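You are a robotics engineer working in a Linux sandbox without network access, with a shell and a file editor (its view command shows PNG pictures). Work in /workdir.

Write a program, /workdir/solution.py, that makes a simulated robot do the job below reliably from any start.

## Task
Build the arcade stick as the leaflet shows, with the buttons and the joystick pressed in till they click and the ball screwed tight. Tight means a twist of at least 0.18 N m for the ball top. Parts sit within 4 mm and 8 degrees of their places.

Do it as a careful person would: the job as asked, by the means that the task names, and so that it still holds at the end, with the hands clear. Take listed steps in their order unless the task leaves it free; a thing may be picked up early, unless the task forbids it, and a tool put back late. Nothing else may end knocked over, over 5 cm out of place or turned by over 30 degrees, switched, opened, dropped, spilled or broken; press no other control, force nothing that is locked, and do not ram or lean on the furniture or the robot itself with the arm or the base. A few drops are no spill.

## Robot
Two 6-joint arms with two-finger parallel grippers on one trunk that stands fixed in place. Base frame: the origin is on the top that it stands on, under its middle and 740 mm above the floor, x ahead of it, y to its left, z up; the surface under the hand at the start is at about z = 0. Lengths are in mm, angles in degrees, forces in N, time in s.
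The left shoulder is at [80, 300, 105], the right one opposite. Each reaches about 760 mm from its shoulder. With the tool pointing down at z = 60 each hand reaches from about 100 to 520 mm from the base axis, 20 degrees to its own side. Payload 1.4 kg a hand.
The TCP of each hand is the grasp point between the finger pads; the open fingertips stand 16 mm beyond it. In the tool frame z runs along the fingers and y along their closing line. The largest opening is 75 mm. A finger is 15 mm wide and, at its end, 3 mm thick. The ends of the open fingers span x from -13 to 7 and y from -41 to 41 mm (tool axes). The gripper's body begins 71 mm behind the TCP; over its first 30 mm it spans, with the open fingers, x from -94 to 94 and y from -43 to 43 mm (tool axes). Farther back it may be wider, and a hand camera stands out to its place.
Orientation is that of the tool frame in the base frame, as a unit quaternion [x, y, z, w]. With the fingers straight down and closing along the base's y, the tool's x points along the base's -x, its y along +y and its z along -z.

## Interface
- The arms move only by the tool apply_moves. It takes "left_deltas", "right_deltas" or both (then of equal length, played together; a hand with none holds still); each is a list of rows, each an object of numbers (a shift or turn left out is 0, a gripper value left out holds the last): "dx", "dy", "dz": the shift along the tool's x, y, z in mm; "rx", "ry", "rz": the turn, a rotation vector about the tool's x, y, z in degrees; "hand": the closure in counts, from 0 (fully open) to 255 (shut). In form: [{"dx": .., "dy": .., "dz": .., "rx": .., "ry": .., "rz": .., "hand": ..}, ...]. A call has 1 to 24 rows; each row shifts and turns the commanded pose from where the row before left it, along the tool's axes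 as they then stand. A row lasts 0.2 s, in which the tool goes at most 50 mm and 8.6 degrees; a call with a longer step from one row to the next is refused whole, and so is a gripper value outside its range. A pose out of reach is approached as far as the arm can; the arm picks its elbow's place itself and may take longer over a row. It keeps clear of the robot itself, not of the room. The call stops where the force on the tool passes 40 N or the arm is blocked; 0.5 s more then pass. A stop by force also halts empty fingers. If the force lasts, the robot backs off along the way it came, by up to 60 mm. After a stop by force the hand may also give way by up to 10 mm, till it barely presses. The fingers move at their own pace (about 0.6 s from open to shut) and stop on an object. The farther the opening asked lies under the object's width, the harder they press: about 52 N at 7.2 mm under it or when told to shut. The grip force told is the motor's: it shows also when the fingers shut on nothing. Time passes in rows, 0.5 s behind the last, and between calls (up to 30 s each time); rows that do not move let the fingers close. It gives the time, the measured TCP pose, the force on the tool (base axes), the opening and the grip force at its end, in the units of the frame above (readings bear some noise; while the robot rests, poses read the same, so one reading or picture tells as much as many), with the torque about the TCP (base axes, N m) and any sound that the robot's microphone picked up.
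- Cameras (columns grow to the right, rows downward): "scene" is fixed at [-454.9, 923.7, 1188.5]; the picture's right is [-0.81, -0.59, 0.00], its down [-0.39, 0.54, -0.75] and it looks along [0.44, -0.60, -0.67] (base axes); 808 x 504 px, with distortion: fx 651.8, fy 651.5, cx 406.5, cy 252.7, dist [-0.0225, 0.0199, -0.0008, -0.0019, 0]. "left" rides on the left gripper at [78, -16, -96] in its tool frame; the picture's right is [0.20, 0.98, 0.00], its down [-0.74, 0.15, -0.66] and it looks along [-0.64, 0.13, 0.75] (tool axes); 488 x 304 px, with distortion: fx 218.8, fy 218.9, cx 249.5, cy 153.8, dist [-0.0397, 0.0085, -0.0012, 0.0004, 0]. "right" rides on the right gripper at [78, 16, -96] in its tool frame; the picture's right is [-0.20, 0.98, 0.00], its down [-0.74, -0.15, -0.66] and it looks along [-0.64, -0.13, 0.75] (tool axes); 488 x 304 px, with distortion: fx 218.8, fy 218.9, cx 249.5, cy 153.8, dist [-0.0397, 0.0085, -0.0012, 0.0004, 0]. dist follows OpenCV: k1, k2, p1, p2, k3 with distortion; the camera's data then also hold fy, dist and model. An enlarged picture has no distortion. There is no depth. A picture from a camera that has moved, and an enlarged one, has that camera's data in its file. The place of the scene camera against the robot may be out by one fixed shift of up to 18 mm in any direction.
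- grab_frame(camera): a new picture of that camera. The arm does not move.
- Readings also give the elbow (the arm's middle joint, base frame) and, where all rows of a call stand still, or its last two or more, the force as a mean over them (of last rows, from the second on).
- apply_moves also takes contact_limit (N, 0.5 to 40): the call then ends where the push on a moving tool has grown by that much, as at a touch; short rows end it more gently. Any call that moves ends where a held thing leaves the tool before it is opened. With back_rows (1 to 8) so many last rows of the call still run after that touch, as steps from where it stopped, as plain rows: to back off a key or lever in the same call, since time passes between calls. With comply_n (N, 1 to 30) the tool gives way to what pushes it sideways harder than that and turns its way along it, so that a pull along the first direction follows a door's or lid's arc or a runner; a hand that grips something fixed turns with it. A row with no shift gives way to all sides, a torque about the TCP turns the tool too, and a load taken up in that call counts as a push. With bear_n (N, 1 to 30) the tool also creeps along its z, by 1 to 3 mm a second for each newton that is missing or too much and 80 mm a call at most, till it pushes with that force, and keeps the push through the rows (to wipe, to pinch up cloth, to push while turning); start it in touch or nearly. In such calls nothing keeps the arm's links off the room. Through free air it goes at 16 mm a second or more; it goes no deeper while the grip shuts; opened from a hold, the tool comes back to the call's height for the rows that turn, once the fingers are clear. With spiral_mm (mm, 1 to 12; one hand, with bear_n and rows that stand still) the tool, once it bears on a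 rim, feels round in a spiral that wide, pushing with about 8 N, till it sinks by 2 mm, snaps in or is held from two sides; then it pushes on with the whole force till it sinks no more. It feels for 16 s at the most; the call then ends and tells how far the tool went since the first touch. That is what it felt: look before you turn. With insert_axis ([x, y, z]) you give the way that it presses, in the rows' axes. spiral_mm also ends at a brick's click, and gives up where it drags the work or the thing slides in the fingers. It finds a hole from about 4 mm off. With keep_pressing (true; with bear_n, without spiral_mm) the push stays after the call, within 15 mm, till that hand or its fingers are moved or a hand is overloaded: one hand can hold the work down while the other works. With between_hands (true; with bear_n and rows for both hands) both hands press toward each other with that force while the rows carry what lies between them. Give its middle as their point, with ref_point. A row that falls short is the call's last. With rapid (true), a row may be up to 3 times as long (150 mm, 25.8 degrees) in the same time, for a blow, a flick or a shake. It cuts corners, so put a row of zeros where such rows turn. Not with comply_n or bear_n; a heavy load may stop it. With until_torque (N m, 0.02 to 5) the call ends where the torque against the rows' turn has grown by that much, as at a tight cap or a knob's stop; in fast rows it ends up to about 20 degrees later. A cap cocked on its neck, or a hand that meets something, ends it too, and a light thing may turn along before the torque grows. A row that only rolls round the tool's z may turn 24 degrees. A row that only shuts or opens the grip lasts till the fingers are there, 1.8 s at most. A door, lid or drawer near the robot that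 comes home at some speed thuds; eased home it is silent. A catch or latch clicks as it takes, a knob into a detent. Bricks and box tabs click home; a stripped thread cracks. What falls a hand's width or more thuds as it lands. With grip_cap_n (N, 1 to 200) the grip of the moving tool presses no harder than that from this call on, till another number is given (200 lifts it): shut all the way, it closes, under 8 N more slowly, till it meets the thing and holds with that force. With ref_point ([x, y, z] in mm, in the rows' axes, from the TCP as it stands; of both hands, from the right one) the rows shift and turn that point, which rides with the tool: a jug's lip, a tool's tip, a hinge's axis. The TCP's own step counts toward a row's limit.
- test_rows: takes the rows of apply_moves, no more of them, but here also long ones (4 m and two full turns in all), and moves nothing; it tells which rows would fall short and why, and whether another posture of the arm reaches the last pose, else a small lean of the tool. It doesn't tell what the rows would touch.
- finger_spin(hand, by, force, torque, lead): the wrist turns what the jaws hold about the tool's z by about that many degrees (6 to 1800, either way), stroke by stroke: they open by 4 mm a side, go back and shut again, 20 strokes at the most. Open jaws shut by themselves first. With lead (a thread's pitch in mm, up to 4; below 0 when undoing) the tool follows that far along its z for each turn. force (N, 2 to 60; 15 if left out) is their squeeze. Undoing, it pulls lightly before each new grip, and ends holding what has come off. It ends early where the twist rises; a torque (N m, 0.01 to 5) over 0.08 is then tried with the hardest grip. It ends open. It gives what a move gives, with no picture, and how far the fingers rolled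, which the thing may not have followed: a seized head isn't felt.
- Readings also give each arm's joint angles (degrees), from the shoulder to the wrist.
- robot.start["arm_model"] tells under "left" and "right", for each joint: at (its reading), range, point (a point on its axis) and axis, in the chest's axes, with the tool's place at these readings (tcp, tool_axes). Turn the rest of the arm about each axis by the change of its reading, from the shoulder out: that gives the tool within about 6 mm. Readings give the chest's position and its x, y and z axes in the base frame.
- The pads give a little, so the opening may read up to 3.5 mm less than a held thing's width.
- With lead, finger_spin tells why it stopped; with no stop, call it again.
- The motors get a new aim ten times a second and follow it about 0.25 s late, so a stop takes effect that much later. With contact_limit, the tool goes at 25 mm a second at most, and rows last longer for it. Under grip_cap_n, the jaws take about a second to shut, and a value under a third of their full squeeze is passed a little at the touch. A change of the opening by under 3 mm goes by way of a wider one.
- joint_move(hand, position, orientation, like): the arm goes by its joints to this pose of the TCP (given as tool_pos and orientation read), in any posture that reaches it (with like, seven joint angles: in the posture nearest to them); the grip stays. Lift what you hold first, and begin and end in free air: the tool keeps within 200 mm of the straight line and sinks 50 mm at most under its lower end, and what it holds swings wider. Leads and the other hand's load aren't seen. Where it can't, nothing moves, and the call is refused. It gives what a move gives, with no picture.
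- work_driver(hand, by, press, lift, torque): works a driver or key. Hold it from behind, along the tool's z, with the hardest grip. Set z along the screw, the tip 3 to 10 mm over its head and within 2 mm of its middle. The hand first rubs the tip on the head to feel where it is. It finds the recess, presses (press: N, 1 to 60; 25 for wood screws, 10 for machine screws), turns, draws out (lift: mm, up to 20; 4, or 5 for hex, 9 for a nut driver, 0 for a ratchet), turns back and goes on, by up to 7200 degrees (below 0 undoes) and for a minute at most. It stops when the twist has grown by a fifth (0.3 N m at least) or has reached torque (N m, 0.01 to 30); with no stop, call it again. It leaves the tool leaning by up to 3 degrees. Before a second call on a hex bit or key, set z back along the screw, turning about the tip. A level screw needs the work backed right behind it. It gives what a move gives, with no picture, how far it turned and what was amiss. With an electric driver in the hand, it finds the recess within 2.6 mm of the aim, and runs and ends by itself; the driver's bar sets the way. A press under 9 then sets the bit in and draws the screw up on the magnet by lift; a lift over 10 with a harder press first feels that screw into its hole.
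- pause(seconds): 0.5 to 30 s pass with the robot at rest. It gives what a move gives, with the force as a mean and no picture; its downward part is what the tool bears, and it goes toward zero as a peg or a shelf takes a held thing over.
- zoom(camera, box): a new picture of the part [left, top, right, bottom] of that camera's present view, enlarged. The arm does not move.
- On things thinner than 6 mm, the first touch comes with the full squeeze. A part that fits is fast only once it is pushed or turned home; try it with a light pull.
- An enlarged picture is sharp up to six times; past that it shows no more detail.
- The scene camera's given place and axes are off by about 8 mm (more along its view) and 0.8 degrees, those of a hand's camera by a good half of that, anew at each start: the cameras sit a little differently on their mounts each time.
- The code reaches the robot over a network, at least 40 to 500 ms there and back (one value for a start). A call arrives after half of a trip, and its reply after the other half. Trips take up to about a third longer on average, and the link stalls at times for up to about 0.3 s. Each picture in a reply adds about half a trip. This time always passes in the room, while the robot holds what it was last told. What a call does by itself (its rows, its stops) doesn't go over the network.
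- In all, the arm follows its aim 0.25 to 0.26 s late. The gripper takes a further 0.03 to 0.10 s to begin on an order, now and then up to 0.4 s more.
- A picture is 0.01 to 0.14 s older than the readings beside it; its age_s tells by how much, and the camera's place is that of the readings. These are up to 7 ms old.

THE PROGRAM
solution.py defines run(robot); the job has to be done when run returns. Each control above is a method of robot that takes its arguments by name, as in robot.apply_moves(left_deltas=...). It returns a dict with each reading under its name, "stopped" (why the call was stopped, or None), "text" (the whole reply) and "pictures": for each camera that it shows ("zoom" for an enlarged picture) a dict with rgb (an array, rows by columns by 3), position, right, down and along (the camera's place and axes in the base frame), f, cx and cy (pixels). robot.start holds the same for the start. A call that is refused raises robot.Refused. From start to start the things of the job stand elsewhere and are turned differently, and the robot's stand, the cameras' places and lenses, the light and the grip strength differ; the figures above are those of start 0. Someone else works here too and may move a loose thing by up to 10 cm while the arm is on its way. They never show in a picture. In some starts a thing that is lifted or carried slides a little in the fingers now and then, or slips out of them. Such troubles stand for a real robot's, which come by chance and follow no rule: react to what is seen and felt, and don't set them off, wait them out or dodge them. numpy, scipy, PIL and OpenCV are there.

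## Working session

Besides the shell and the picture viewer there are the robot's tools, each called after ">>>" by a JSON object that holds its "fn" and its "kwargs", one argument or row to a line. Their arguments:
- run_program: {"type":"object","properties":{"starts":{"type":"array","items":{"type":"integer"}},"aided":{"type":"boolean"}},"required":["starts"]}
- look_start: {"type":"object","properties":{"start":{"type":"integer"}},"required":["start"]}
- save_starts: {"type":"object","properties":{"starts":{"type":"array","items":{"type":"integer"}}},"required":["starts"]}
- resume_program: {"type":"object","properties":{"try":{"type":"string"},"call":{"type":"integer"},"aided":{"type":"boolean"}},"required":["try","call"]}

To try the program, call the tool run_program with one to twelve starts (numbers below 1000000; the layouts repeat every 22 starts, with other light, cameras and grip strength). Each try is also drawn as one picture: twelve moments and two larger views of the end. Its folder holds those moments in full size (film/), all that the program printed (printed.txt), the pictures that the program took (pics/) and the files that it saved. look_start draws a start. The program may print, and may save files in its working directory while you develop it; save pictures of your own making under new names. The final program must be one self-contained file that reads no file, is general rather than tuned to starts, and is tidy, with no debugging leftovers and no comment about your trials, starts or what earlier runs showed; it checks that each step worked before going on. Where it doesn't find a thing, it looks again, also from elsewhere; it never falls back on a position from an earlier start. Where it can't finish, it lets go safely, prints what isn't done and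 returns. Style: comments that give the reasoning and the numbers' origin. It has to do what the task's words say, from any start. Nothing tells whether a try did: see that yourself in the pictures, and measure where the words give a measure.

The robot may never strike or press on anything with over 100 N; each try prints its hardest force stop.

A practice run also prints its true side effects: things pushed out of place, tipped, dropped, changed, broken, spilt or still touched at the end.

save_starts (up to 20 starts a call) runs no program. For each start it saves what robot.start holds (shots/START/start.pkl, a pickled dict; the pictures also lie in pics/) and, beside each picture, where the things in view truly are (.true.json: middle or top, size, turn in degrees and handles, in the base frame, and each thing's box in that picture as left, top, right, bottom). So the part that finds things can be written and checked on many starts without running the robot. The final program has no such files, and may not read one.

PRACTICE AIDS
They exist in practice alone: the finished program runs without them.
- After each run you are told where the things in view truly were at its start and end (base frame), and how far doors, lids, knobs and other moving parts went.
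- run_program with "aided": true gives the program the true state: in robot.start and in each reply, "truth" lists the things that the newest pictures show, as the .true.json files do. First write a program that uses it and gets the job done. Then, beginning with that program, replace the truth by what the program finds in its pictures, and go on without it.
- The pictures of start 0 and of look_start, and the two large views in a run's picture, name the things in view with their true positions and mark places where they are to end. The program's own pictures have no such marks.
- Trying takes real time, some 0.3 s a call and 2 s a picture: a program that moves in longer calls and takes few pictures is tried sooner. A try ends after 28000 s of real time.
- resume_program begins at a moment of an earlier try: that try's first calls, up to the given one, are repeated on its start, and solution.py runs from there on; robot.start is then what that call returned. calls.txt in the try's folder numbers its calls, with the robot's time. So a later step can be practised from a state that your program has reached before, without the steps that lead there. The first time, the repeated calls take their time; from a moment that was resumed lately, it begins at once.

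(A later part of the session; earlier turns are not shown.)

>>> {"fn": "run_program", "kwargs": {
  "starts": [132,133,134,135,136,137,139,140,141,142,143,145],
  "aided": true
}}

```text
start 132: the program ran to its end; ended at 1681 s after 955 calls; force stops 0; side effects: none; picture: runs/030_start132/film.png
truly, at the start (base frame, mm): arcade stick case middle [324.0, -23.0, 26.0], turned -91.0 degrees; dust washer middle [312.0, 155.0, 15.0], turned -88.0 degrees; shaft sleeve middle [74.0, 100.0, 16.0], turned -1.0 degrees; joystick unit middle [342.0, 240.0, 37.0], turned 146.0 degrees; ball top middle [476.0, 164.0, 16.0], turned -176.0 degrees; red arcade button middle [216.0, -325.0, 15.0], turned 105.0 degrees; yellow arcade button middle [325.0, -408.0, 15.0], turned -10.0 degrees; green arcade button middle [187.0, -183.0, 15.0], turned 138.0 degrees; blue arcade button middle [329.0, -251.0, 15.0], turned -27.0 degrees; green arcade button middle [383.0, -389.0, 15.0], turned 73.0 degrees; blue arcade button middle [270.0, -330.0, 15.0], turned 99.0 degrees; red arcade button middle [478.0, -247.0, 15.0], turned 75.0 degrees; yellow arcade button middle [187.0, 58.0, 15.0], turned 104.0 degrees; small purple button middle [448.0, -163.0, 15.0], turned 109.0 degrees; boot stick middle [367.0, 319.0, 29.0], turned -90.0 degrees; memory module middle [367.0, 355.0, 28.0], turned -90.0 degrees
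truly, at the end (base frame, mm): arcade stick case middle [324.0, -23.0, 26.0], turned -91.0 degrees; dust washer middle [316.0, 65.0, 55.0], turned -39.0 degrees; shaft sleeve middle [316.0, 65.0, 72.0], turned 27.0 degrees; joystick unit middle [316.0, 65.0, 61.0], turned 89.0 degrees; ball top middle [316.0, 65.0, 103.0], turned 172.0 degrees; red arcade button middle [321.0, -8.0, 45.0], turned 110.0 degrees; yellow arcade button middle [332.0, -50.0, 45.0], turned -51.0 degrees; green arcade button middle [277.0, -7.0, 45.0], turned 120.0 degrees; blue arcade button middle [288.0, -49.0, 45.0], turned 22.0 degrees; green arcade button middle [331.0, -92.0, 45.0], turned 108.0 degrees; blue arcade button middle [318.0, -134.0, 45.0], turned 148.0 degrees; red arcade button middle [287.0, -91.0, 45.0], turned -175.0 degrees; yellow arcade button middle [274.0, -133.0, 45.0], turned 4.0 degrees; small orange button middle [384.0, -51.0, 45.0], turned -92.0 degrees; small purple button middle [383.0, -93.0, 45.0], turned 114.0 degrees; sound card middle [237.0, 366.0, 38.0], turned -90.0 degrees
The dust washer: it was not found.
The dust washer: it is not in its seat.
The dust washer: it was not found.
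The dust washer: it is not in its seat.
The dust washer: no grip brings it to its seat.
The arcade stick is built.
cpu 423

start 133: the program ran to its end; ended at 1205 s after 613 calls; force stops 0; side effects: none; picture: runs/030_start133/film.png
truly, at the start (base frame, mm): arcade stick case middle [325.0, -27.0, 26.0], turned -89.0 degrees; dust washer middle [271.0, 185.0, 15.0], turned -100.0 degrees; shaft sleeve middle [202.0, -115.0, 16.0], turned -12.0 degrees; joystick unit middle [464.0, 199.0, 37.0], turned -131.0 degrees; ball top middle [113.0, 170.0, 16.0], turned 3.0 degrees; red arcade button middle [477.0, -5.0, 15.0], turned -49.0 degrees; yellow arcade button middle [264.0, -240.0, 15.0], turned 35.0 degrees; green arcade button middle [323.0, -270.0, 15.0], turned 97.0 degrees; blue arcade button middle [471.0, -268.0, 15.0], turned 3.0 degrees; green arcade button middle [206.0, -342.0, 15.0], turned -6.0 degrees; blue arcade button middle [413.0, -243.0, 15.0], turned 156.0 degrees; red arcade button middle [479.0, -126.0, 15.0], turned 96.0 degrees; yellow arcade button middle [426.0, -356.0, 15.0], turned -169.0 degrees; small orange button middle [145.0, -28.0, 15.0], turned 26.0 degrees; small purple button middle [488.0, 67.0, 15.0], turned -170.0 degrees; boot stick middle [367.0, 319.0, 29.0], turned -90.0 degrees
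truly, at the end (base frame, mm): arcade stick case middle [325.0, -27.0, 26.0], turned -89.0 degrees; dust washer middle [314.0, 61.0, 55.0], turned 42.0 degrees; shaft sleeve middle [313.0, 61.0, 72.0], turned 17.0 degrees; joystick unit middle [314.0, 61.0, 61.0], turned -179.0 degrees; ball top middle [314.0, 61.0, 103.0], turned 64.0 degrees; red arcade button middle [290.0, -96.0, 45.0], turned 147.0 degrees; yellow arcade button middle [334.0, -54.0, 45.0], turned 147.0 degrees; green arcade button middle [334.0, -96.0, 45.0], turned 134.0 degrees; blue arcade button middle [290.0, -54.0, 45.0], turned -26.0 degrees; green arcade button middle [277.0, -13.0, 45.0], turned -35.0 degrees; blue arcade button middle [323.0, -138.0, 45.0], turned -151.0 degrees; red arcade button middle [321.0, -12.0, 45.0], turned -60.0 degrees; yellow arcade button middle [279.0, -139.0, 45.0], turned -139.0 degrees; small orange button middle [386.0, -53.0, 45.0], turned 79.0 degrees; small purple button middle [386.0, -95.0, 45.0], turned -177.0 degrees; sound card middle [237.0, 366.0, 38.0], turned -90.0 degrees
The shaft sleeve: no grip brings it to its seat.
The shaft sleeve: it is not in its seat.
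The shaft sleeve: it was not found.
The arcade stick is built.
cpu 223

start 134: the program ran to its end; ended at 1000 s after 603 calls; force stops 0; side effects: none; picture: runs/030_start134/film.png
truly, at the start (base frame, mm): arcade stick case middle [345.0, 23.0, 26.0], turned -91.0 degrees; dust washer middle [447.0, 206.0, 15.0], turned -79.0 degrees; shaft sleeve middle [217.0, 305.0, 16.0], turned 28.0 degrees; joystick unit middle [482.0, 98.0, 37.0], turned 171.0 degrees; ball top middle [121.0, 115.0, 16.0], turned -174.0 degrees; red arcade button middle [146.0, -195.0, 15.0], turned 40.0 degrees; yellow arcade button middle [210.0, -147.0, 15.0], turned -50.0 degrees; green arcade button middle [411.0, -276.0, 15.0], turned 156.0 degrees; blue arcade button middle [487.0, 22.0, 15.0], turned 164.0 degrees; green arcade button middle [377.0, -350.0, 15.0], turned 3.0 degrees; blue arcade button middle [487.0, -212.0, 15.0], turned -148.0 degrees; red arcade button middle [319.0, -286.0, 15.0], turned -112.0 degrees; yellow arcade button middle [301.0, -179.0, 15.0], turned -166.0 degrees; small orange button middle [194.0, 226.0, 15.0], turned 58.0 degrees; small purple button middle [193.0, 108.0, 15.0], turned -175.0 degrees; boot stick middle [367.0, 369.0, 29.0], turned -90.0 degrees
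truly, at the end (base frame, mm): arcade stick case middle [345.0, 23.0, 26.0], turned -91.0 degrees; dust washer middle [336.0, 112.0, 55.0], turned 124.0 degrees; shaft sleeve middle [336.0, 111.0, 72.0], turned -111.0 degrees; joystick unit middle [336.0, 111.0, 61.0], turned -91.0 degrees; ball top middle [336.0, 111.0, 103.0], turned -144.0 degrees; red arcade button middle [308.0, -45.0, 45.0], turned 78.0 degrees; yellow arcade button middle [295.0, -87.0, 45.0], turned -35.0 degrees; green arcade button middle [297.0, 39.0, 45.0], turned -62.0 degrees; blue arcade button middle [308.0, -3.0, 45.0], turned 157.0 degrees; green arcade button middle [352.0, -46.0, 45.0], turned 123.0 degrees; blue arcade button middle [339.0, -88.0, 45.0], turned 167.0 degrees; red arcade button middle [341.0, 38.0, 45.0], turned 38.0 degrees; yellow arcade button middle [352.0, -4.0, 45.0], turned -26.0 degrees; small orange button middle [404.0, -5.0, 45.0], turned -105.0 degrees; small purple button middle [404.0, -47.0, 45.0], turned -33.0 degrees; sound card middle [237.0, 416.0, 38.0], turned -90.0 degrees
The arcade stick is built.
cpu 54

start 135: the program ran to its end; ended at 1015 s after 485 calls; force stops 0; side effects: none; picture: runs/030_start135/film.png
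truly, at the start (base frame, mm): arcade stick case middle [349.0, -82.0, 26.0], turned 178.0 degrees; dust washer middle [332.0, 93.0, 15.0], turned -95.0 degrees; shaft sleeve middle [303.0, 169.0, 16.0], turned 73.0 degrees; joystick unit middle [192.0, 202.0, 37.0], turned 4.0 degrees; ball top middle [396.0, 102.0, 16.0], turned -68.0 degrees; red arcade button middle [296.0, -278.0, 15.0], turned -160.0 degrees; green arcade button middle [536.0, -329.0, 15.0], turned -18.0 degrees; blue arcade button middle [385.0, -392.0, 15.0], turned -173.0 degrees; green arcade button middle [147.0, -116.0, 15.0], turned 84.0 degrees; blue arcade button middle [376.0, -265.0, 15.0], turned -5.0 degrees; red arcade button middle [138.0, -229.0, 15.0], turned -17.0 degrees; yellow arcade button middle [211.0, -220.0, 15.0], turned -127.0 degrees; small orange button middle [402.0, 224.0, 15.0], turned -129.0 degrees; small purple button middle [295.0, 231.0, 15.0], turned 46.0 degrees; boot stick middle [367.0, 319.0, 29.0], turned -90.0 degrees; memory module middle [367.0, 355.0, 28.0], turned -90.0 degrees
truly, at the end (base frame, mm): arcade stick case middle [349.0, -82.0, 26.0], turned 178.0 degrees; dust washer middle [438.0, -75.0, 55.0], turned -156.0 degrees; shaft sleeve middle [437.0, -75.0, 72.0], turned -88.0 degrees; joystick unit middle [437.0, -75.0, 61.0], turned 178.0 degrees; ball top middle [396.0, 102.0, 16.0], turned -68.0 degrees; red arcade button middle [364.0, -79.0, 45.0], turned 167.0 degrees; yellow arcade button middle [322.0, -89.0, 45.0], turned 59.0 degrees; green arcade button middle [366.0, -35.0, 45.0], turned 25.0 degrees; blue arcade button middle [323.0, -45.0, 45.0], turned 133.0 degrees; green arcade button middle [280.0, -88.0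, 45.0], turned 37.0 degrees; blue arcade button middle [238.0, -74.0, 45.0], turned 31.0 degrees; red arcade button middle [281.0, -44.0, 45.0], turned -49.0 degrees; yellow arcade button middle [240.0, -30.0, 45.0], turned -61.0 degrees; small orange button middle [320.0, -141.0, 45.0], turned 19.0 degrees; small purple button middle [278.0, -140.0, 45.0], turned 97.0 degrees; sound card middle [237.0, 366.0, 38.0], turned -90.0 degrees
The purple button: joint_move was refused: it found no way there; nothing moved.
The shaft sleeve: it is not in its seat.
The shaft sleeve: no grip brings the shaft sleeve to its seat.
The shaft sleeve: no grip brings the shaft sleeve to its seat.
The shaft sleeve: no grip brings the shaft sleeve to its seat.
The shaft sleeve: no grip brings the shaft sleeve to its seat.
The shaft sleeve: no grip brings the shaft sleeve to its seat.
The shaft sleeve: no grip brings the shaft sleeve to its seat.
The shaft sleeve: no grip brings the shaft sleeve to its seat.
Giving up: the shaft sleeve could not be fitted.
Not done: shaft sleeve, ball top
cpu 95

start 136: the program ran to its end; ended at 660 s after 390 calls; force stops 0; side effects: none; picture: runs/030_start136/film.png
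truly, at the start (base frame, mm): arcade stick case middle [218.0, -34.0, 26.0], turned -177.0 degrees; dust washer middle [338.0, 152.0, 15.0], turned -88.0 degrees; joystick unit middle [222.0, 141.0, 37.0], turned -30.0 degrees; ball top middle [309.0, 208.0, 16.0], turned 89.0 degrees; red arcade button middle [450.0, -188.0, 15.0], turned 3.0 degrees; yellow arcade button middle [194.0, -353.0, 15.0], turned 78.0 degrees; green arcade button middle [413.0, -303.0, 15.0], turned -9.0 degrees; blue arcade button middle [484.0, -43.0, 15.0], turned -65.0 degrees; blue arcade button middle [191.0, -271.0, 15.0], turned -58.0 degrees; red arcade button middle [255.0, -229.0, 15.0], turned -108.0 degrees; yellow arcade button middle [581.0, -355.0, 15.0], turned -123.0 degrees; small orange button middle [483.0, 14.0, 15.0], turned -77.0 degrees; small purple button middle [439.0, 157.0, 15.0], turned -143.0 degrees; boot stick middle [367.0, 319.0, 29.0], turned -90.0 degrees; memory module middle [367.0, 355.0, 28.0], turned -90.0 degrees; memory module middle [367.0, 395.0, 28.0], turned -90.0 degrees
truly, at the end (base frame, mm): arcade stick case middle [218.0, -34.0, 26.0], turned -177.0 degrees; dust washer middle [305.0, -19.0, 55.0], turned 65.0 degrees; shaft sleeve middle [305.0, -20.0, 72.0], turned -84.0 degrees; joystick unit middle [306.0, -19.0, 61.0], turned 93.0 degrees; ball top middle [309.0, 208.0, 16.0], turned 89.0 degrees; red arcade button middle [148.0, -2.0, 45.0], turned -31.0 degrees; yellow arcade button middle [192.0, -43.0, 45.0], turned 105.0 degrees; green arcade button middle [231.0, 15.0, 45.0], turned 92.0 degrees; blue arcade button middle [190.0, 0.0, 45.0], turned -75.0 degrees; green arcade button middle [150.0, -46.0, 45.0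], turned -39.0 degrees; blue arcade button middle [107.0, -36.0, 45.0], turned 74.0 degrees; red arcade button middle [233.0, -29.0, 45.0], turned -60.0 degrees; yellow arcade button middle [105.0, 8.0, 45.0], turned -31.0 degrees; small orange button middle [195.0, -95.0, 45.0], turned -120.0 degrees; sound card middle [237.0, 366.0, 38.0], turned -90.0 degrees; network card middle [277.0, 366.0, 38.0], turned -90.0 degrees
The purple button: the fingers closed to 0.0 mm.
The shaft sleeve: it is not in its seat.
The shaft sleeve: no grip brings the shaft sleeve to its seat.
The shaft sleeve: no grip brings the shaft sleeve to its seat.
The shaft sleeve: no grip brings the shaft sleeve to its seat.
The shaft sleeve: no grip brings the shaft sleeve to its seat.
The shaft sleeve: no grip brings the shaft sleeve to its seat.
The shaft sleeve: no grip brings the shaft sleeve to its seat.
The shaft sleeve: no grip brings the shaft sleeve to its seat.
Giving up: the shaft sleeve could not be fitted.
Not done: shaft sleeve, ball top
cpu 78

start 137: the program ran to its end; ended at 953 s after 517 calls; force stops 0; side effects: none; picture: runs/030_start137/film.png
truly, at the start (base frame, mm): arcade stick case middle [322.0, -38.0, 26.0], turned -84.0 degrees; dust washer middle [376.0, 183.0, 15.0], turned -81.0 degrees; shaft sleeve middle [455.0, -62.0, 16.0], turned 1.0 degrees; joystick unit middle [220.0, 252.0, 37.0], turned -140.0 degrees; red arcade button middle [376.0, -352.0, 15.0], turned -45.0 degrees; yellow arcade button middle [466.0, -155.0, 15.0], turned -46.0 degrees; green arcade button middle [277.0, -348.0, 15.0], turned -149.0 degrees; blue arcade button middle [439.0, -227.0, 15.0], turned -87.0 degrees; green arcade button middle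 [464.0, -331.0, 15.0], turned 50.0 degrees; blue arcade button middle [122.0, -7.0, 15.0], turned 50.0 degrees; red arcade button middle [173.0, -206.0, 15.0], turned -31.0 degrees; yellow arcade button middle [333.0, -231.0, 15.0], turned 41.0 degrees; small orange button middle [475.0, 121.0, 15.0], turned -164.0 degrees; small purple button middle [435.0, 202.0, 15.0], turned 2.0 degrees; boot stick middle [367.0, 319.0, 29.0], turned -90.0 degrees; memory module middle [367.0, 355.0, 28.0], turned -90.0 degrees
truly, at the end (base frame, mm): arcade stick case middle [323.0, -38.0, 26.0], turned -84.0 degrees; dust washer middle [304.0, 49.0, 55.0], turned -121.0 degrees; shaft sleeve middle [303.0, 48.0, 72.0], turned 30.0 degrees; joystick unit middle [303.0, 49.0, 61.0], turned 96.0 degrees; ball top middle [303.0, 49.0, 103.0], turned 26.0 degrees; red arcade button middle [294.0, -110.0, 45.0], turned 7.0 degrees; yellow arcade button middle [286.0, -153.0, 45.0], turned 59.0 degrees; green arcade button middle [338.0, -106.0, 45.0], turned -75.0 degrees; blue arcade button middle [330.0, -149.0, 45.0], turned -5.0 degrees; green arcade button middle [273.0, -28.0, 45.0], turned 140.0 degrees; blue arcade button middle [290.0, -69.0, 45.0], turned 18.0 degrees; red arcade button middle [317.0, -23.0, 45.0], turned -52.0 degrees; yellow arcade button middle [333.0, -64.0, 45.0], turned 48.0 degrees; small orange button middle [385.0, -59.0, 45.0], turned 23.0 degrees; small purple button middle [389.0, -100.0, 45.0], turned -14.0 degrees; sound card middle [237.0, 366.0, 38.0], turned -90.0 degrees
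The red button: the fingers closed to 0.0 mm.
The arcade stick is built.
cpu 57

start 139: the program ran to its end; ended at 828 s after 465 calls; force stops 0; side effects: none; picture: runs/030_start139/film.png
truly, at the start (base frame, mm): arcade stick case middle [328.0, -21.0, 26.0], turned -90.0 degrees; dust washer middle [315.0, 174.0, 15.0], turned -84.0 degrees; shaft sleeve middle [497.0, 129.0, 16.0], turned -50.0 degrees; joystick unit middle [81.0, 96.0, 37.0], turned 33.0 degrees; ball top middle [113.0, 2.0, 16.0], turned 121.0 degrees; red arcade button middle [356.0, -218.0, 15.0], turned -154.0 degrees; yellow arcade button middle [168.0, -208.0, 15.0], turned 46.0 degrees; green arcade button middle [496.0, -163.0, 15.0], turned 5.0 degrees; blue arcade button middle [430.0, -278.0, 15.0], turned -37.0 degrees; green arcade button middle [339.0, -318.0, 15.0], turned -12.0 degrees; blue arcade button middle [164.0, -87.0, 15.0], turned -26.0 degrees; red arcade button middle [396.0, -338.0, 15.0], turned -14.0 degrees; yellow arcade button middle [470.0, 40.0, 15.0], turned -70.0 degrees; small orange button middle [367.0, 221.0, 15.0], turned 178.0 degrees; small purple button middle [191.0, 152.0, 15.0], turned 166.0 degrees; boot stick middle [367.0, 319.0, 29.0], turned -90.0 degrees
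truly, at the end (base frame, mm): arcade stick case middle [328.0, -21.0, 26.0], turned -90.0 degrees; dust washer middle [317.0, 66.0, 55.0], turned 21.0 degrees; shaft sleeve middle [317.0, 66.0, 72.0], turned 118.0 degrees; joystick unit middle [317.0, 67.0, 61.0], turned 90.0 degrees; ball top middle [317.0, 67.0, 103.0], turned 170.0 degrees; red arcade button middle [324.0, -6.0, 45.0], turned -161.0 degrees; yellow arcade button middle [281.0, -133.0, 45.0], turned 99.0 degrees; green arcade button middle [280.0, -7.0, 45.0], turned -138.0 degrees; blue arcade button middle [325.0, -132.0, 45.0], turned -51.0 degrees; green arcade button middle [337.0, -90.0, 45.0], turned 86.0 degrees; blue arcade button middle [292.0, -49.0, 45.0], turned -56.0 degrees; red arcade button middle [293.0, -91.0, 45.0], turned 32.0 degrees; yellow arcade button middle [336.0, -48.0, 45.0], turned -92.0 degrees; small orange button middle [388.0, -48.0, 45.0], turned -137.0 degrees; small purple button middle [389.0, -90.0, 45.0], turned 168.0 degrees; sound card middle [237.0, 366.0, 38.0], turned -90.0 degrees
The arcade stick is built.
cpu 54

start 140: the program ran to its end; ended at 852 s after 469 calls; force stops 0; side effects: none; picture: runs/030_start140/film.png
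truly, at the start (base frame, mm): arcade stick case middle [302.0, -241.0, 26.0], turned -108.0 degrees; dust washer middle [271.0, -21.0, 15.0], turned -106.0 degrees; shaft sleeve middle [329.0, -44.0, 16.0], turned -130.0 degrees; joystick unit middle [482.0, -147.0, 37.0], turned -167.0 degrees; ball top middle [171.0, 54.0, 16.0], turned 39.0 degrees; red arcade button middle [370.0, -615.0, 15.0], turned 106.0 degrees; yellow arcade button middle [391.0, -473.0, 15.0], turned -160.0 degrees; green arcade button middle [557.0, -538.0, 15.0], turned -58.0 degrees; blue arcade button middle [60.0, -472.0, 15.0], turned 24.0 degrees; green arcade button middle [153.0, -604.0, 15.0], turned 27.0 degrees; blue arcade button middle [473.0, -423.0, 15.0], turned -12.0 degrees; red arcade button middle [209.0, -438.0, 15.0], turned 177.0 degrees; yellow arcade button middle [382.0, -537.0, 15.0], turned -5.0 degrees; small orange button middle [449.0, -3.0, 15.0], turned 164.0 degrees; small purple button middle [379.0, 18.0, 15.0], turned 14.0 degrees; memory module middle [367.0, 195.0, 28.0], turned -90.0 degrees
truly, at the end (base frame, mm): arcade stick case middle [302.0, -241.0, 26.0], turned -109.0 degrees; dust washer middle [320.0, -155.0, 55.0], turned -147.0 degrees; shaft sleeve middle [320.0, -155.0, 72.0], turned -112.0 degrees; joystick unit middle [320.0, -154.0, 61.0], turned 72.0 degrees; ball top middle [320.0, -154.0, 103.0], turned -9.0 degrees; red arcade button middle [246.0, -295.0, 45.0], turned 82.0 degrees; yellow arcade button middle [301.0, -269.0, 45.0], turned -164.0 degrees; green arcade button middle [261.0, -212.0, 45.0], turned -7.0 degrees; blue arcade button middle [263.0, -345.0, 45.0], turned 140.0 degrees; green arcade button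 middle [288.0, -309.0, 45.0], turned 10.0 degrees; blue arcade button middle [259.0, -255.0, 45.0], turned -68.0 degrees; red arcade button middle [303.0, -226.0, 45.0], turned -111.0 degrees; yellow arcade button middle [221.0, -331.0, 45.0], turned -46.0 degrees; small orange button middle [350.0, -286.0, 45.0], turned 24.0 degrees; small purple button middle [337.0, -326.0, 45.0], turned -141.0 degrees; mainboard test rig middle [330.0, 370.0, 26.0], turned -90.0 degrees
The arcade stick is built.
cpu 64

start 141: the program ran to its end; ended at 1313 s after 784 calls; force stops 0; side effects: none; picture: runs/030_start141/film.png
truly, at the start (base frame, mm): arcade stick case middle [281.0, -290.0, 26.0], turned -1.0 degrees; dust washer middle [341.0, -48.0, 15.0], turned -77.0 degrees; shaft sleeve middle [243.0, -41.0, 16.0], turned 132.0 degrees; joystick unit middle [464.0, -139.0, 37.0], turned 144.0 degrees; ball top middle [254.0, -129.0, 16.0], turned 116.0 degrees; red arcade button middle [112.0, -510.0, 15.0], turned -175.0 degrees; yellow arcade button middle [177.0, -491.0, 15.0], turned -4.0 degrees; green arcade button middle [464.0, -380.0, 15.0], turned 111.0 degrees; blue arcade button middle [380.0, -425.0, 15.0], turned 47.0 degrees; green arcade button middle [577.0, -493.0, 15.0], turned 52.0 degrees; blue arcade button middle [303.0, -470.0, 15.0], turned -66.0 degrees; red arcade button middle [374.0, -496.0, 15.0], turned -28.0 degrees; yellow arcade button middle [270.0, -569.0, 15.0], turned 140.0 degrees; small orange button middle [403.0, -34.0, 15.0], turned -56.0 degrees; small purple button middle [247.0, 22.0, 15.0], turned 33.0 degrees; memory module middle [367.0, 195.0, 28.0], turned -90.0 degrees
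truly, at the end (base frame, mm): arcade stick case middle [281.0, -290.0, 26.0], turned -1.0 degrees; dust washer middle [193.0, -298.0, 55.0], turned 171.0 degrees; shaft sleeve middle [192.0, -299.0, 72.0], turned 50.0 degrees; joystick unit middle [193.0, -299.0, 61.0], turned -1.0 degrees; ball top middle [231.0, -323.0, 69.0], turned -141.0 degrees; red arcade button middle [349.0, -327.0, 45.0], turned 147.0 degrees; yellow arcade button middle [308.0, -283.0, 45.0], turned 33.0 degrees; green arcade button middle [350.0, -283.0, 45.0], turned 176.0 degrees; blue arcade button middle [307.0, -327.0, 45.0], turned 77.0 degrees; green arcade button middle [265.0, -338.0, 45.0], turned 29.0 degrees; blue arcade button middle [392.0, -296.0, 45.0], turned -33.0 degrees; red arcade button middle [266.0, -294.0, 45.0], turned 15.0 degrees; yellow arcade button middle [391.0, -340.0, 45.0], turned 139.0 degrees; small orange button middle [309.0, -231.0, 45.0], turned 10.0 degrees; small purple button middle [351.0, -231.0, 45.0], turned -20.0 degrees; mainboard test rig middle [330.0, 370.0, 26.0], turned -90.0 degrees
The ball top: it is not in its seat.
The ball top: it was not found.
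The ball top: it is not in its seat.
The ball top: it was not found.
The ball top: it is not in its seat.
The ball top: it is not in its seat.
The ball top: it is not in its seat.
The ball top: it is not in its seat.
Giving up: the ball top could not be fitted.
Not done: ball top
cpu 270

start 142: the program ran to its end; ended at 730 s after 365 calls; force stops 0; side effects: none; picture: runs/030_start142/film.png
truly, at the start (base frame, mm): arcade stick case middle [330.0, -40.0, 26.0], turned -90.0 degrees; dust washer middle [313.0, 148.0, 15.0], turned -117.0 degrees; shaft sleeve middle [453.0, -82.0, 16.0], turned -132.0 degrees; joystick unit middle [430.0, 232.0, 37.0], turned -152.0 degrees; ball top middle [468.0, 143.0, 16.0], turned 179.0 degrees; red arcade button middle [202.0, -343.0, 15.0], turned -96.0 degrees; yellow arcade button middle [233.0, 155.0, 15.0], turned 115.0 degrees; green arcade button middle [287.0, -401.0, 15.0], turned 122.0 degrees; blue arcade button middle [306.0, -235.0, 15.0], turned 2.0 degrees; green arcade button middle [219.0, -222.0, 15.0], turned 24.0 degrees; blue arcade button middle [389.0, -233.0, 15.0], turned 174.0 degrees; red arcade button middle [366.0, -334.0, 15.0], turned -113.0 degrees; yellow arcade button middle [469.0, -370.0, 15.0], turned -135.0 degrees; small orange button middle [132.0, -83.0, 15.0], turned 34.0 degrees; small purple button middle [466.0, -14.0, 15.0], turned 133.0 degrees; boot stick middle [367.0, 319.0, 29.0], turned -90.0 degrees
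truly, at the end (base frame, mm): arcade stick case middle [330.0, -40.0, 26.0], turned -90.0 degrees; dust washer middle [320.0, 48.0, 55.0], turned -118.0 degrees; shaft sleeve middle [453.0, -82.0, 16.0], turned -132.0 degrees; joystick unit middle [320.0, 48.0, 61.0], turned 180.0 degrees; ball top middle [468.0, 143.0, 16.0], turned 179.0 degrees; red arcade button middle [326.0, -25.0, 45.0], turned -89.0 degrees; yellow arcade button middle [282.0, -151.0, 45.0], turned 84.0 degrees; green arcade button middle [282.0, -25.0, 45.0], turned -144.0 degrees; blue arcade button middle [326.0, -151.0, 45.0], turned 77.0 degrees; green arcade button middle [338.0, -109.0, 45.0], turned 158.0 degrees; blue arcade button middle [294.0, -67.0, 45.0], turned -81.0 degrees; red arcade button middle [294.0, -109.0, 45.0], turned -61.0 degrees; yellow arcade button middle [338.0, -67.0, 45.0], turned -82.0 degrees; small orange button middle [390.0, -67.0, 45.0], turned -109.0 degrees; small purple button middle [390.0, -109.0, 45.0], turned -17.0 degrees; sound card middle [237.0, 366.0, 38.0], turned -90.0 degrees
The green button: the fingers closed to 0.0 mm.
The shaft sleeve: no grip brings the shaft sleeve to its seat.
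The shaft sleeve: no grip brings the shaft sleeve to its seat.
The shaft sleeve: no grip brings the shaft sleeve to its seat.
The shaft sleeve: no grip brings the shaft sleeve to its seat.
The shaft sleeve: no grip brings the shaft sleeve to its seat.
The shaft sleeve: no grip brings the shaft sleeve to its seat.
The shaft sleeve: no grip brings the shaft sleeve to its seat.
The shaft sleeve: no grip brings the shaft sleeve to its seat.
Giving up: the shaft sleeve could not be fitted.
Not done: shaft sleeve, ball top
cpu 72

start 143: the program ran to its end; ended at 1655 s after 736 calls; force stops 0; side effects: none; picture: runs/030_start143/film.png
truly, at the start (base frame, mm): arcade stick case middle [298.0, -147.0, 26.0], turned -178.0 degrees; dust washer middle [388.0, 10.0, 15.0], turned -104.0 degrees; shaft sleeve middle [467.0, 54.0, 16.0], turned -127.0 degrees; joystick unit middle [136.0, 47.0, 37.0], turned 176.0 degrees; ball top middle [510.0, 102.0, 16.0], turned 85.0 degrees; red arcade button middle [482.0, -76.0, 15.0], turned 51.0 degrees; yellow arcade button middle [475.0, -376.0, 15.0], turned -86.0 degrees; green arcade button middle [141.0, -387.0, 15.0], turned -127.0 degrees; blue arcade button middle [251.0, -330.0, 15.0], turned -175.0 degrees; green arcade button middle [443.0, -519.0, 15.0], turned -114.0 degrees; blue arcade button middle [363.0, -288.0, 15.0], turned 107.0 degrees; red arcade button middle [359.0, -516.0, 15.0], turned -158.0 degrees; yellow arcade button middle [216.0, -402.0, 15.0], turned 0.0 degrees; small orange button middle [347.0, 145.0, 15.0], turned -78.0 degrees; small purple button middle [259.0, 25.0, 15.0], turned -37.0 degrees; memory module middle [367.0, 295.0, 28.0], turned -90.0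 degrees
truly, at the end (base frame, mm): arcade stick case middle [298.0, -147.0, 26.0], turned -178.0 degrees; dust washer middle [388.0, 10.0, 15.0], turned -104.0 degrees; shaft sleeve middle [467.0, 54.0, 16.0], turned -127.0 degrees; joystick unit middle [136.0, 47.0, 37.0], turned 176.0 degrees; ball top middle [510.0, 102.0, 16.0], turned 85.0 degrees; red arcade button middle [227.0, -114.0, 45.0], turned -180.0 degrees; yellow arcade button middle [476.0, -378.0, 19.0], turned -86.0 degrees; green arcade button middle [311.0, -99.0, 45.0], turned 174.0 degrees; blue arcade button middle [187.0, -148.0, 45.0], turned -113.0 degrees; green arcade button middle [229.0, -158.0, 45.0], turned -149.0 degrees; blue arcade button middle [269.0, -112.0, 45.0], turned -176.0 degrees; red arcade button middle [313.0, -143.0, 45.0], turned -125.0 degrees; yellow arcade button middle [271.0, -156.0, 45.0], turned 84.0 degrees; small orange button middle [273.0, -208.0, 45.0], turned 81.0 degrees; small purple button middle [231.0, -210.0, 45.0], turned -28.0 degrees; sound card middle [237.0, 266.0, 38.0], turned -90.0 degrees
The yellow button: the fingers closed to 37.4 mm.
The yellow button: it was not found.
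The yellow button: it is not in its seat.
The yellow button: it was not found.
The yellow button: it is not in its seat.
The yellow button: it was not found.
The yellow button: it is not in its seat.
The yellow button: no grip brings it to its seat.
Giving up: the yellow button could not be fitted.
Not done: yellow button, joystick, dust washer, shaft sleeve, ball top
cpu 596

start 145: the program ran to its end; ended at 965 s after 556 calls; force stops 0; side effects: none; picture: runs/030_start145/film.png
truly, at the start (base frame, mm): arcade stick case middle [342.0, -178.0, 26.0], turned -92.0 degrees; dust washer middle [348.0, 62.0, 15.0], turned -89.0 degrees; shaft sleeve middle [89.0, 39.0, 16.0], turned -55.0 degrees; joystick unit middle [196.0, -88.0, 37.0], turned 78.0 degrees; ball top middle [267.0, 48.0, 16.0], turned 43.0 degrees; red arcade button middle [360.0, -520.0, 15.0], turned 8.0 degrees; yellow arcade button middle [163.0, -178.0, 15.0], turned 127.0 degrees; green arcade button middle [170.0, -292.0, 15.0], turned 164.0 degrees; blue arcade button middle [286.0, -364.0, 15.0], turned -15.0 degrees; green arcade button middle [271.0, -480.0, 15.0], turned 7.0 degrees; blue arcade button middle [477.0, -200.0, 15.0], turned 119.0 degrees; red arcade button middle [499.0, -427.0, 15.0], turned 178.0 degrees; small orange button middle [406.0, 49.0, 15.0], turned -94.0 degrees; small purple button middle [259.0, 150.0, 15.0], turned -135.0 degrees; memory module middle [367.0, 295.0, 28.0], turned -90.0 degrees; memory module middle [367.0, 255.0, 28.0], turned -90.0 degrees
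truly, at the end (base frame, mm): arcade stick case middle [342.0, -178.0, 26.0], turned -92.0 degrees; dust washer middle [336.0, -89.0, 55.0], turned -137.0 degrees; shaft sleeve middle [336.0, -89.0, 72.0], turned -86.0 degrees; joystick unit middle [336.0, -90.0, 61.0], turned -3.0 degrees; ball top middle [336.0, -90.0, 103.0], turned -4.0 degrees; red arcade button middle [339.0, -163.0, 45.0], turned 6.0 degrees; yellow arcade button middle [289.0, -287.0, 45.0], turned 124.0 degrees; green arcade button middle [295.0, -161.0, 45.0], turned -140.0 degrees; blue arcade button middle [333.0, -289.0, 45.0], turned 65.0 degrees; green arcade button middle [347.0, -247.0, 45.0], turned 41.0 degrees; blue arcade button middle [305.0, -203.0, 45.0], turned -126.0 degrees; red arcade button middle [303.0, -245.0, 45.0], turned -42.0 degrees; yellow arcade button middle [349.0, -205.0, 45.0], turned 173.0 degrees; small orange button middle [401.0, -207.0, 45.0], turned 121.0 degrees; small purple button middle [399.0, -249.0, 45.0], turned 50.0 degrees; sound card middle [237.0, 266.0, 38.0], turned -90.0 degrees
The arcade stick is built.
cpu 52
```

```bash
cd /workdir; for s in 135 136; do grep -B7 -m1 "The shaft sleeve: it is not" runs/030_start$s/notes.txt | cut -c1-130; done; grep -h "seated" runs/030*/notes.txt runs/029*/notes.txt | awk '{print $NF, $0}' | grep -o "seated.*" | awk '{n=$4; print}' | grep -E "\[0\.[0-8][0-9]?, " | cut -c1-110 | head -30; echo; grep -v "case \[\|held \|trimmed\|tap \[" runs/030_start133/notes.txt | sed -n '/--- shaft/,/--- ball/p' | cut -c1-130 | head -60
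```

```text
 849.3 [424] seen [-0.9 -1.6 45.7 -0.8  1.3  0.3] F [0.5 1.1 1.4]
 855.7 [428] trimmed [ 0.5 -0.6 46.2 -0.6  1.   0.3] F [ 0.1 -0.5 -0.6]
 866.7 [436] tap [-0.4 -0.3 -9.8  0.   0.   0. ] [0. 0.] F [-1.1 -1.   0.3]
 866.7 [436] sunk [ 0.4  0.1 21.2  0.7 -2.1  0.2] F [-1.1 -1.   0.3]
 869.5 [437] lowered [-0.3 -0.   6.2 -0.1 -0.1 -0. ] F [2.8 2.3 0.1]
 872.3 [439] case [ 0.7 -0.2  0.  -0.5  0.3 -0.1] F [-3.3 -2.8 -1.4]
 872.3 [439] seated 1.00 n 47 [ 0.3  0.2  1.5  0.7 -0.5  0. ] [0.79, 0.74, 0.65] 0.2
The shaft sleeve: it is not in its seat.
 575.5 [348] seen [ 0.1  0.  47.8  0.1  0.3  0.2] F [ 1.6 -1.2  0.4]
 577.7 [350] trimmed [ 0.3 -0.1 46.4  0.2  0.1  0.2] F [-1.1  1.  -0. ]
 587.4 [360] tap [ 0.1  0.6 -9.4  0.   0.   0. ] [0. 0.] F [-0.6  0.6  0.3]
 587.4 [360] sunk [ 0.6 -0.4 21.6  1.5 -3.2  0.3] F [-0.6  0.6  0.3]
 590.0 [361] lowered [ 0.3 -0.4  6.   0.2 -0.2  0.1] F [ 2.5 -1.7  1.5]
 592.7 [363] case [-0.5 -0.2  1.6 -0.8  0.2  0.3] F [-2.1  2.6 -1.7]
 592.7 [363] seated 0.98 n 51 [-0.3 -0.1 -0.6  0.7 -0.1  0.1] [0.8, 0.7, 0.58] 0.31
The shaft sleeve: it is not in its seat.
seated 0.88 n 53 [ 0.2 -0.4 -0.1  0.1  0.5  0.1] [0.87, 0.76, 0.62] 0.23
seated 1.00 n 50 [-0.4  0.3 -0.6  0.2  0.7 -0.1] [0.78, 0.68, 0.57] 0.2
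seated 0.93 n 55 [-0.2  0.4 -0.3  0.2  0.3 -0. ] [0.83, 0.72, 0.59] 0.33
seated 0.93 n 53 [-0.2 -0.3  1.  -0.5 -0.2 -0. ] [0.84, 0.73, 0.6] 0.25
seated 1.00 n 47 [ 0.3  0.2  1.5  0.7 -0.5  0. ] [0.79, 0.74, 0.65] 0.2
seated 0.98 n 51 [-0.3 -0.1 -0.6  0.7 -0.1  0.1] [0.8, 0.7, 0.58] 0.31
seated 0.92 n 59 [-0.2  0.1 -0.4  0.1 -0.2  0. ] [0.85, 0.73, 0.58] 0.19
seated 0.91 n 50 [ 0.2 -0.3  0.4 -0.1  0.   0. ] [0.82, 0.72, 0.6] 0.32
seated 0.90 n 53 [ 0.1 -0.2  0.1 -0.2  0.2 -0. ] [0.84, 0.73, 0.6] 0.29
seated 0.93 n 52 [-0.1  0.1  0.5  0.5  0.   0.1] [0.84, 0.74, 0.61] 0.33
seated 0.08 n 6 [-0.5  0.3 -0.3 -0.1 -0.1 -0. ] [0.28, 0.29, 0.29] 0.07
seated 0.15 n 12 [ 2.1  2.2  2.8 -0.5  0.5  0. ] [0.42, 0.45, 0.51] 0.1
seated 0.19 n 15 [ 2.1  1.8  2.8 -0.4  0.5  0. ] [0.42, 0.46, 0.52] 0.12
seated 0.06 n 5 [ 0.4 -0.6  2.2  0.1  0.1  0.1] [0.24, 0.22, 0.2] 0.06
seated 0.05 n 4 [-0.7  0.3 -0.9 -0.1 -0.2  0. ] [0.25, 0.22, 0.18] 0.1
seated 0.08 n 6 [ 0.6 -0.3  1.9  0.1  0.1 -0. ] [0.33, 0.34, 0.35] 0.06
seated 0.00 n 0 [ 0.  0.  1. -0. -0. -0.] [0.0, 0.0, 0.0] 0.0
seated 0.00 n 0 [ 0.  0.  1.  0. -0. -0.] [0.0, 0.0, 0.0] 0.0
seated 0.00 n 0 [ 0.  0.  1. -0.  0. -0.] [0.0, 0.0, 0.0] 0.0
seated 0.88 n 51 [ 0.2  0.2  0.1  0.3 -0.8  0. ] [0.84, 0.72, 0.59] 0.32
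seated 1.00 n 51 [ 0.5  0.3  1.9 -0.3  0.3 -0. ] [0.83, 0.76, 0.64] 0.24
seated 1.00 n 47 [ 0.2 -0.1  0.2 -1.   0.2  0. ] [0.81, 0.72, 0.61] 0.29
seated 0.91 n 61 [ 0.  -0.2 -0.6 -0.   0.5 -0. ] [0.86, 0.73, 0.58] 0.16
seated 0.04 n 4 [ 0.2  0.8  3.1 -0.2  0.  -0. ] [0.11, 0.04, 0.04] 0.06

 545.9 [321] --- shaft sleeve left 2.3 True [ 198.9 -116.    15.5] pitch 4 tilt 0
dev: gone shaft sleeve [ 198.9 -116.    15.5] 0.5185185185185185
dev: gone dust washer [ 207.3 -171.1    1. ] 0.3142857142857143
 555.4 [325] not as known
 555.4 [325] search left 11.71 3
 560.4 [327] --- shaft sleeve left 2.3 True [ 199.7 -117.2   15.5] pitch 4 tilt 0
dev: gone shaft sleeve [ 199.7 -117.2   15.5] 0.5185185185185185
 563.5 [330] not as known
 563.5 [330] search left 9.03 3
 568.3 [332] --- shaft sleeve left 2.3 True [ 199.9 -117.2   15.5] pitch 4 tilt 0
dev: gone shaft sleeve [ 199.9 -117.2   15.5] 0.4444444444444444
 571.4 [335] not as known
 571.4 [335] search left 9.27 3
 576.4 [337] --- shaft sleeve left 2.3 True [ 199.7 -117.3   15.5] pitch 4 tilt 0
dev: gone shaft sleeve [ 199.7 -117.3   15.5] 0.48148148148148145
 579.5 [340] not as known
 579.5 [340] search left 8.91 3
 584.6 [342] --- shaft sleeve left 2.2 True [ 200.  -116.8   15.5] pitch 4 tilt 0
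dev: gone shaft sleeve [ 200.  -116.8   15.5] 0.48148148148148145
 588.0 [345] not as known
 588.0 [345] search left 9.11 3
 593.0 [347] --- shaft sleeve left 2.3 True [ 199.8 -117.2   15.5] pitch 4 tilt 0
dev: gone shaft sleeve [ 199.8 -117.2   15.5] 0.4444444444444444
 596.1 [350] not as known
 596.1 [350] search left 8.88 3
 601.0 [352] --- shaft sleeve left 2.3 True [ 199.6 -117.4   15.5] pitch 4 tilt 0
dev: gone shaft sleeve [ 199.6 -117.4   15.5] 0.48148148148148145
 604.1 [355] not as known
 604.1 [355] search left 9.24 3
 608.9 [357] --- shaft sleeve left 2.2 True [ 199.6 -117.    15.5] pitch 4 tilt 0
dev: gone shaft sleeve [ 199.6 -117.    15.5] 0.5555555555555556
 612.0 [360] not as known
The shaft sleeve: no grip brings it to its seat.
 612.0 [360] SETBACK
 615.0 [361] search left 9.82 3
 619.3 [364] --- shaft sleeve right 2.8 True [ 199.9 -116.9   15.5] pitch 8 tilt 0
dev: gone shaft sleeve [ 199.9 -116.9   15.5] 0.5555555555555556
 633.9 [369] not as known
 633.9 [369] search right 8.45 3
 640.2 [371] search right 3.43 3
 645.0 [374] --- shaft sleeve right 2.8 True [ 200.7 -116.1   15.5] pitch 8 tilt 0
dev: gone shaft sleeve [ 200.7 -116.1   15.5] 0.5185185185185185
 650.2 [377] not as known
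 650.2 [377] search right 8.02 3
 654.8 [380] --- shaft sleeve right 2.8 True [ 199.9 -115.3   15.5] pitch 8 tilt 0
dev: gone shaft sleeve [ 199.9 -115.3   15.5] 0.5555555555555556
 657.7 [383] not as known
 657.7 [383] search right 8.0 3
 662.7 [385] --- shaft sleeve right 2.8 True [ 200.5 -115.3   15.5] pitch 8 tilt 0
 665.4 [388] seen [-0.6 -0.4 -1.6] [-0.3  0.4 -1.6] 2.3 0.76
 670.2 [390] gripped [-1.3  0.9  0.7 -0.  -0.1 -0. ] 13.9 F [-0.3 -0.   3.1]
 675.4 [394] seen [-0.2  0.  46.3 -0.5 -0.5  0. ] F [1.3 3.6 1.5]
 679.4 [398] sunk [-0.5 -0.2 22.  -2.2  2.3  0. ] F [-0.2 -0.7  0.4]
 682.2 [399] lowered [-0.2 -0.3  5.7 -0.5  0.3  0. ] F [1.6 2.9 0.6]
 684.8 [401] seated 1.00 n 50 [-0.4  0.3 -0.6  0.2  0.7 -0.1] [0.78, 0.68, 0.57] 0.2
The shaft sleeve: it is not in its seat.
 684.8 [401] SETBACK
 687.8 [402] search right 8.91 3
 692.2 [404] search right 5.72 3
 697.2 [407] search right 4.11 3
```

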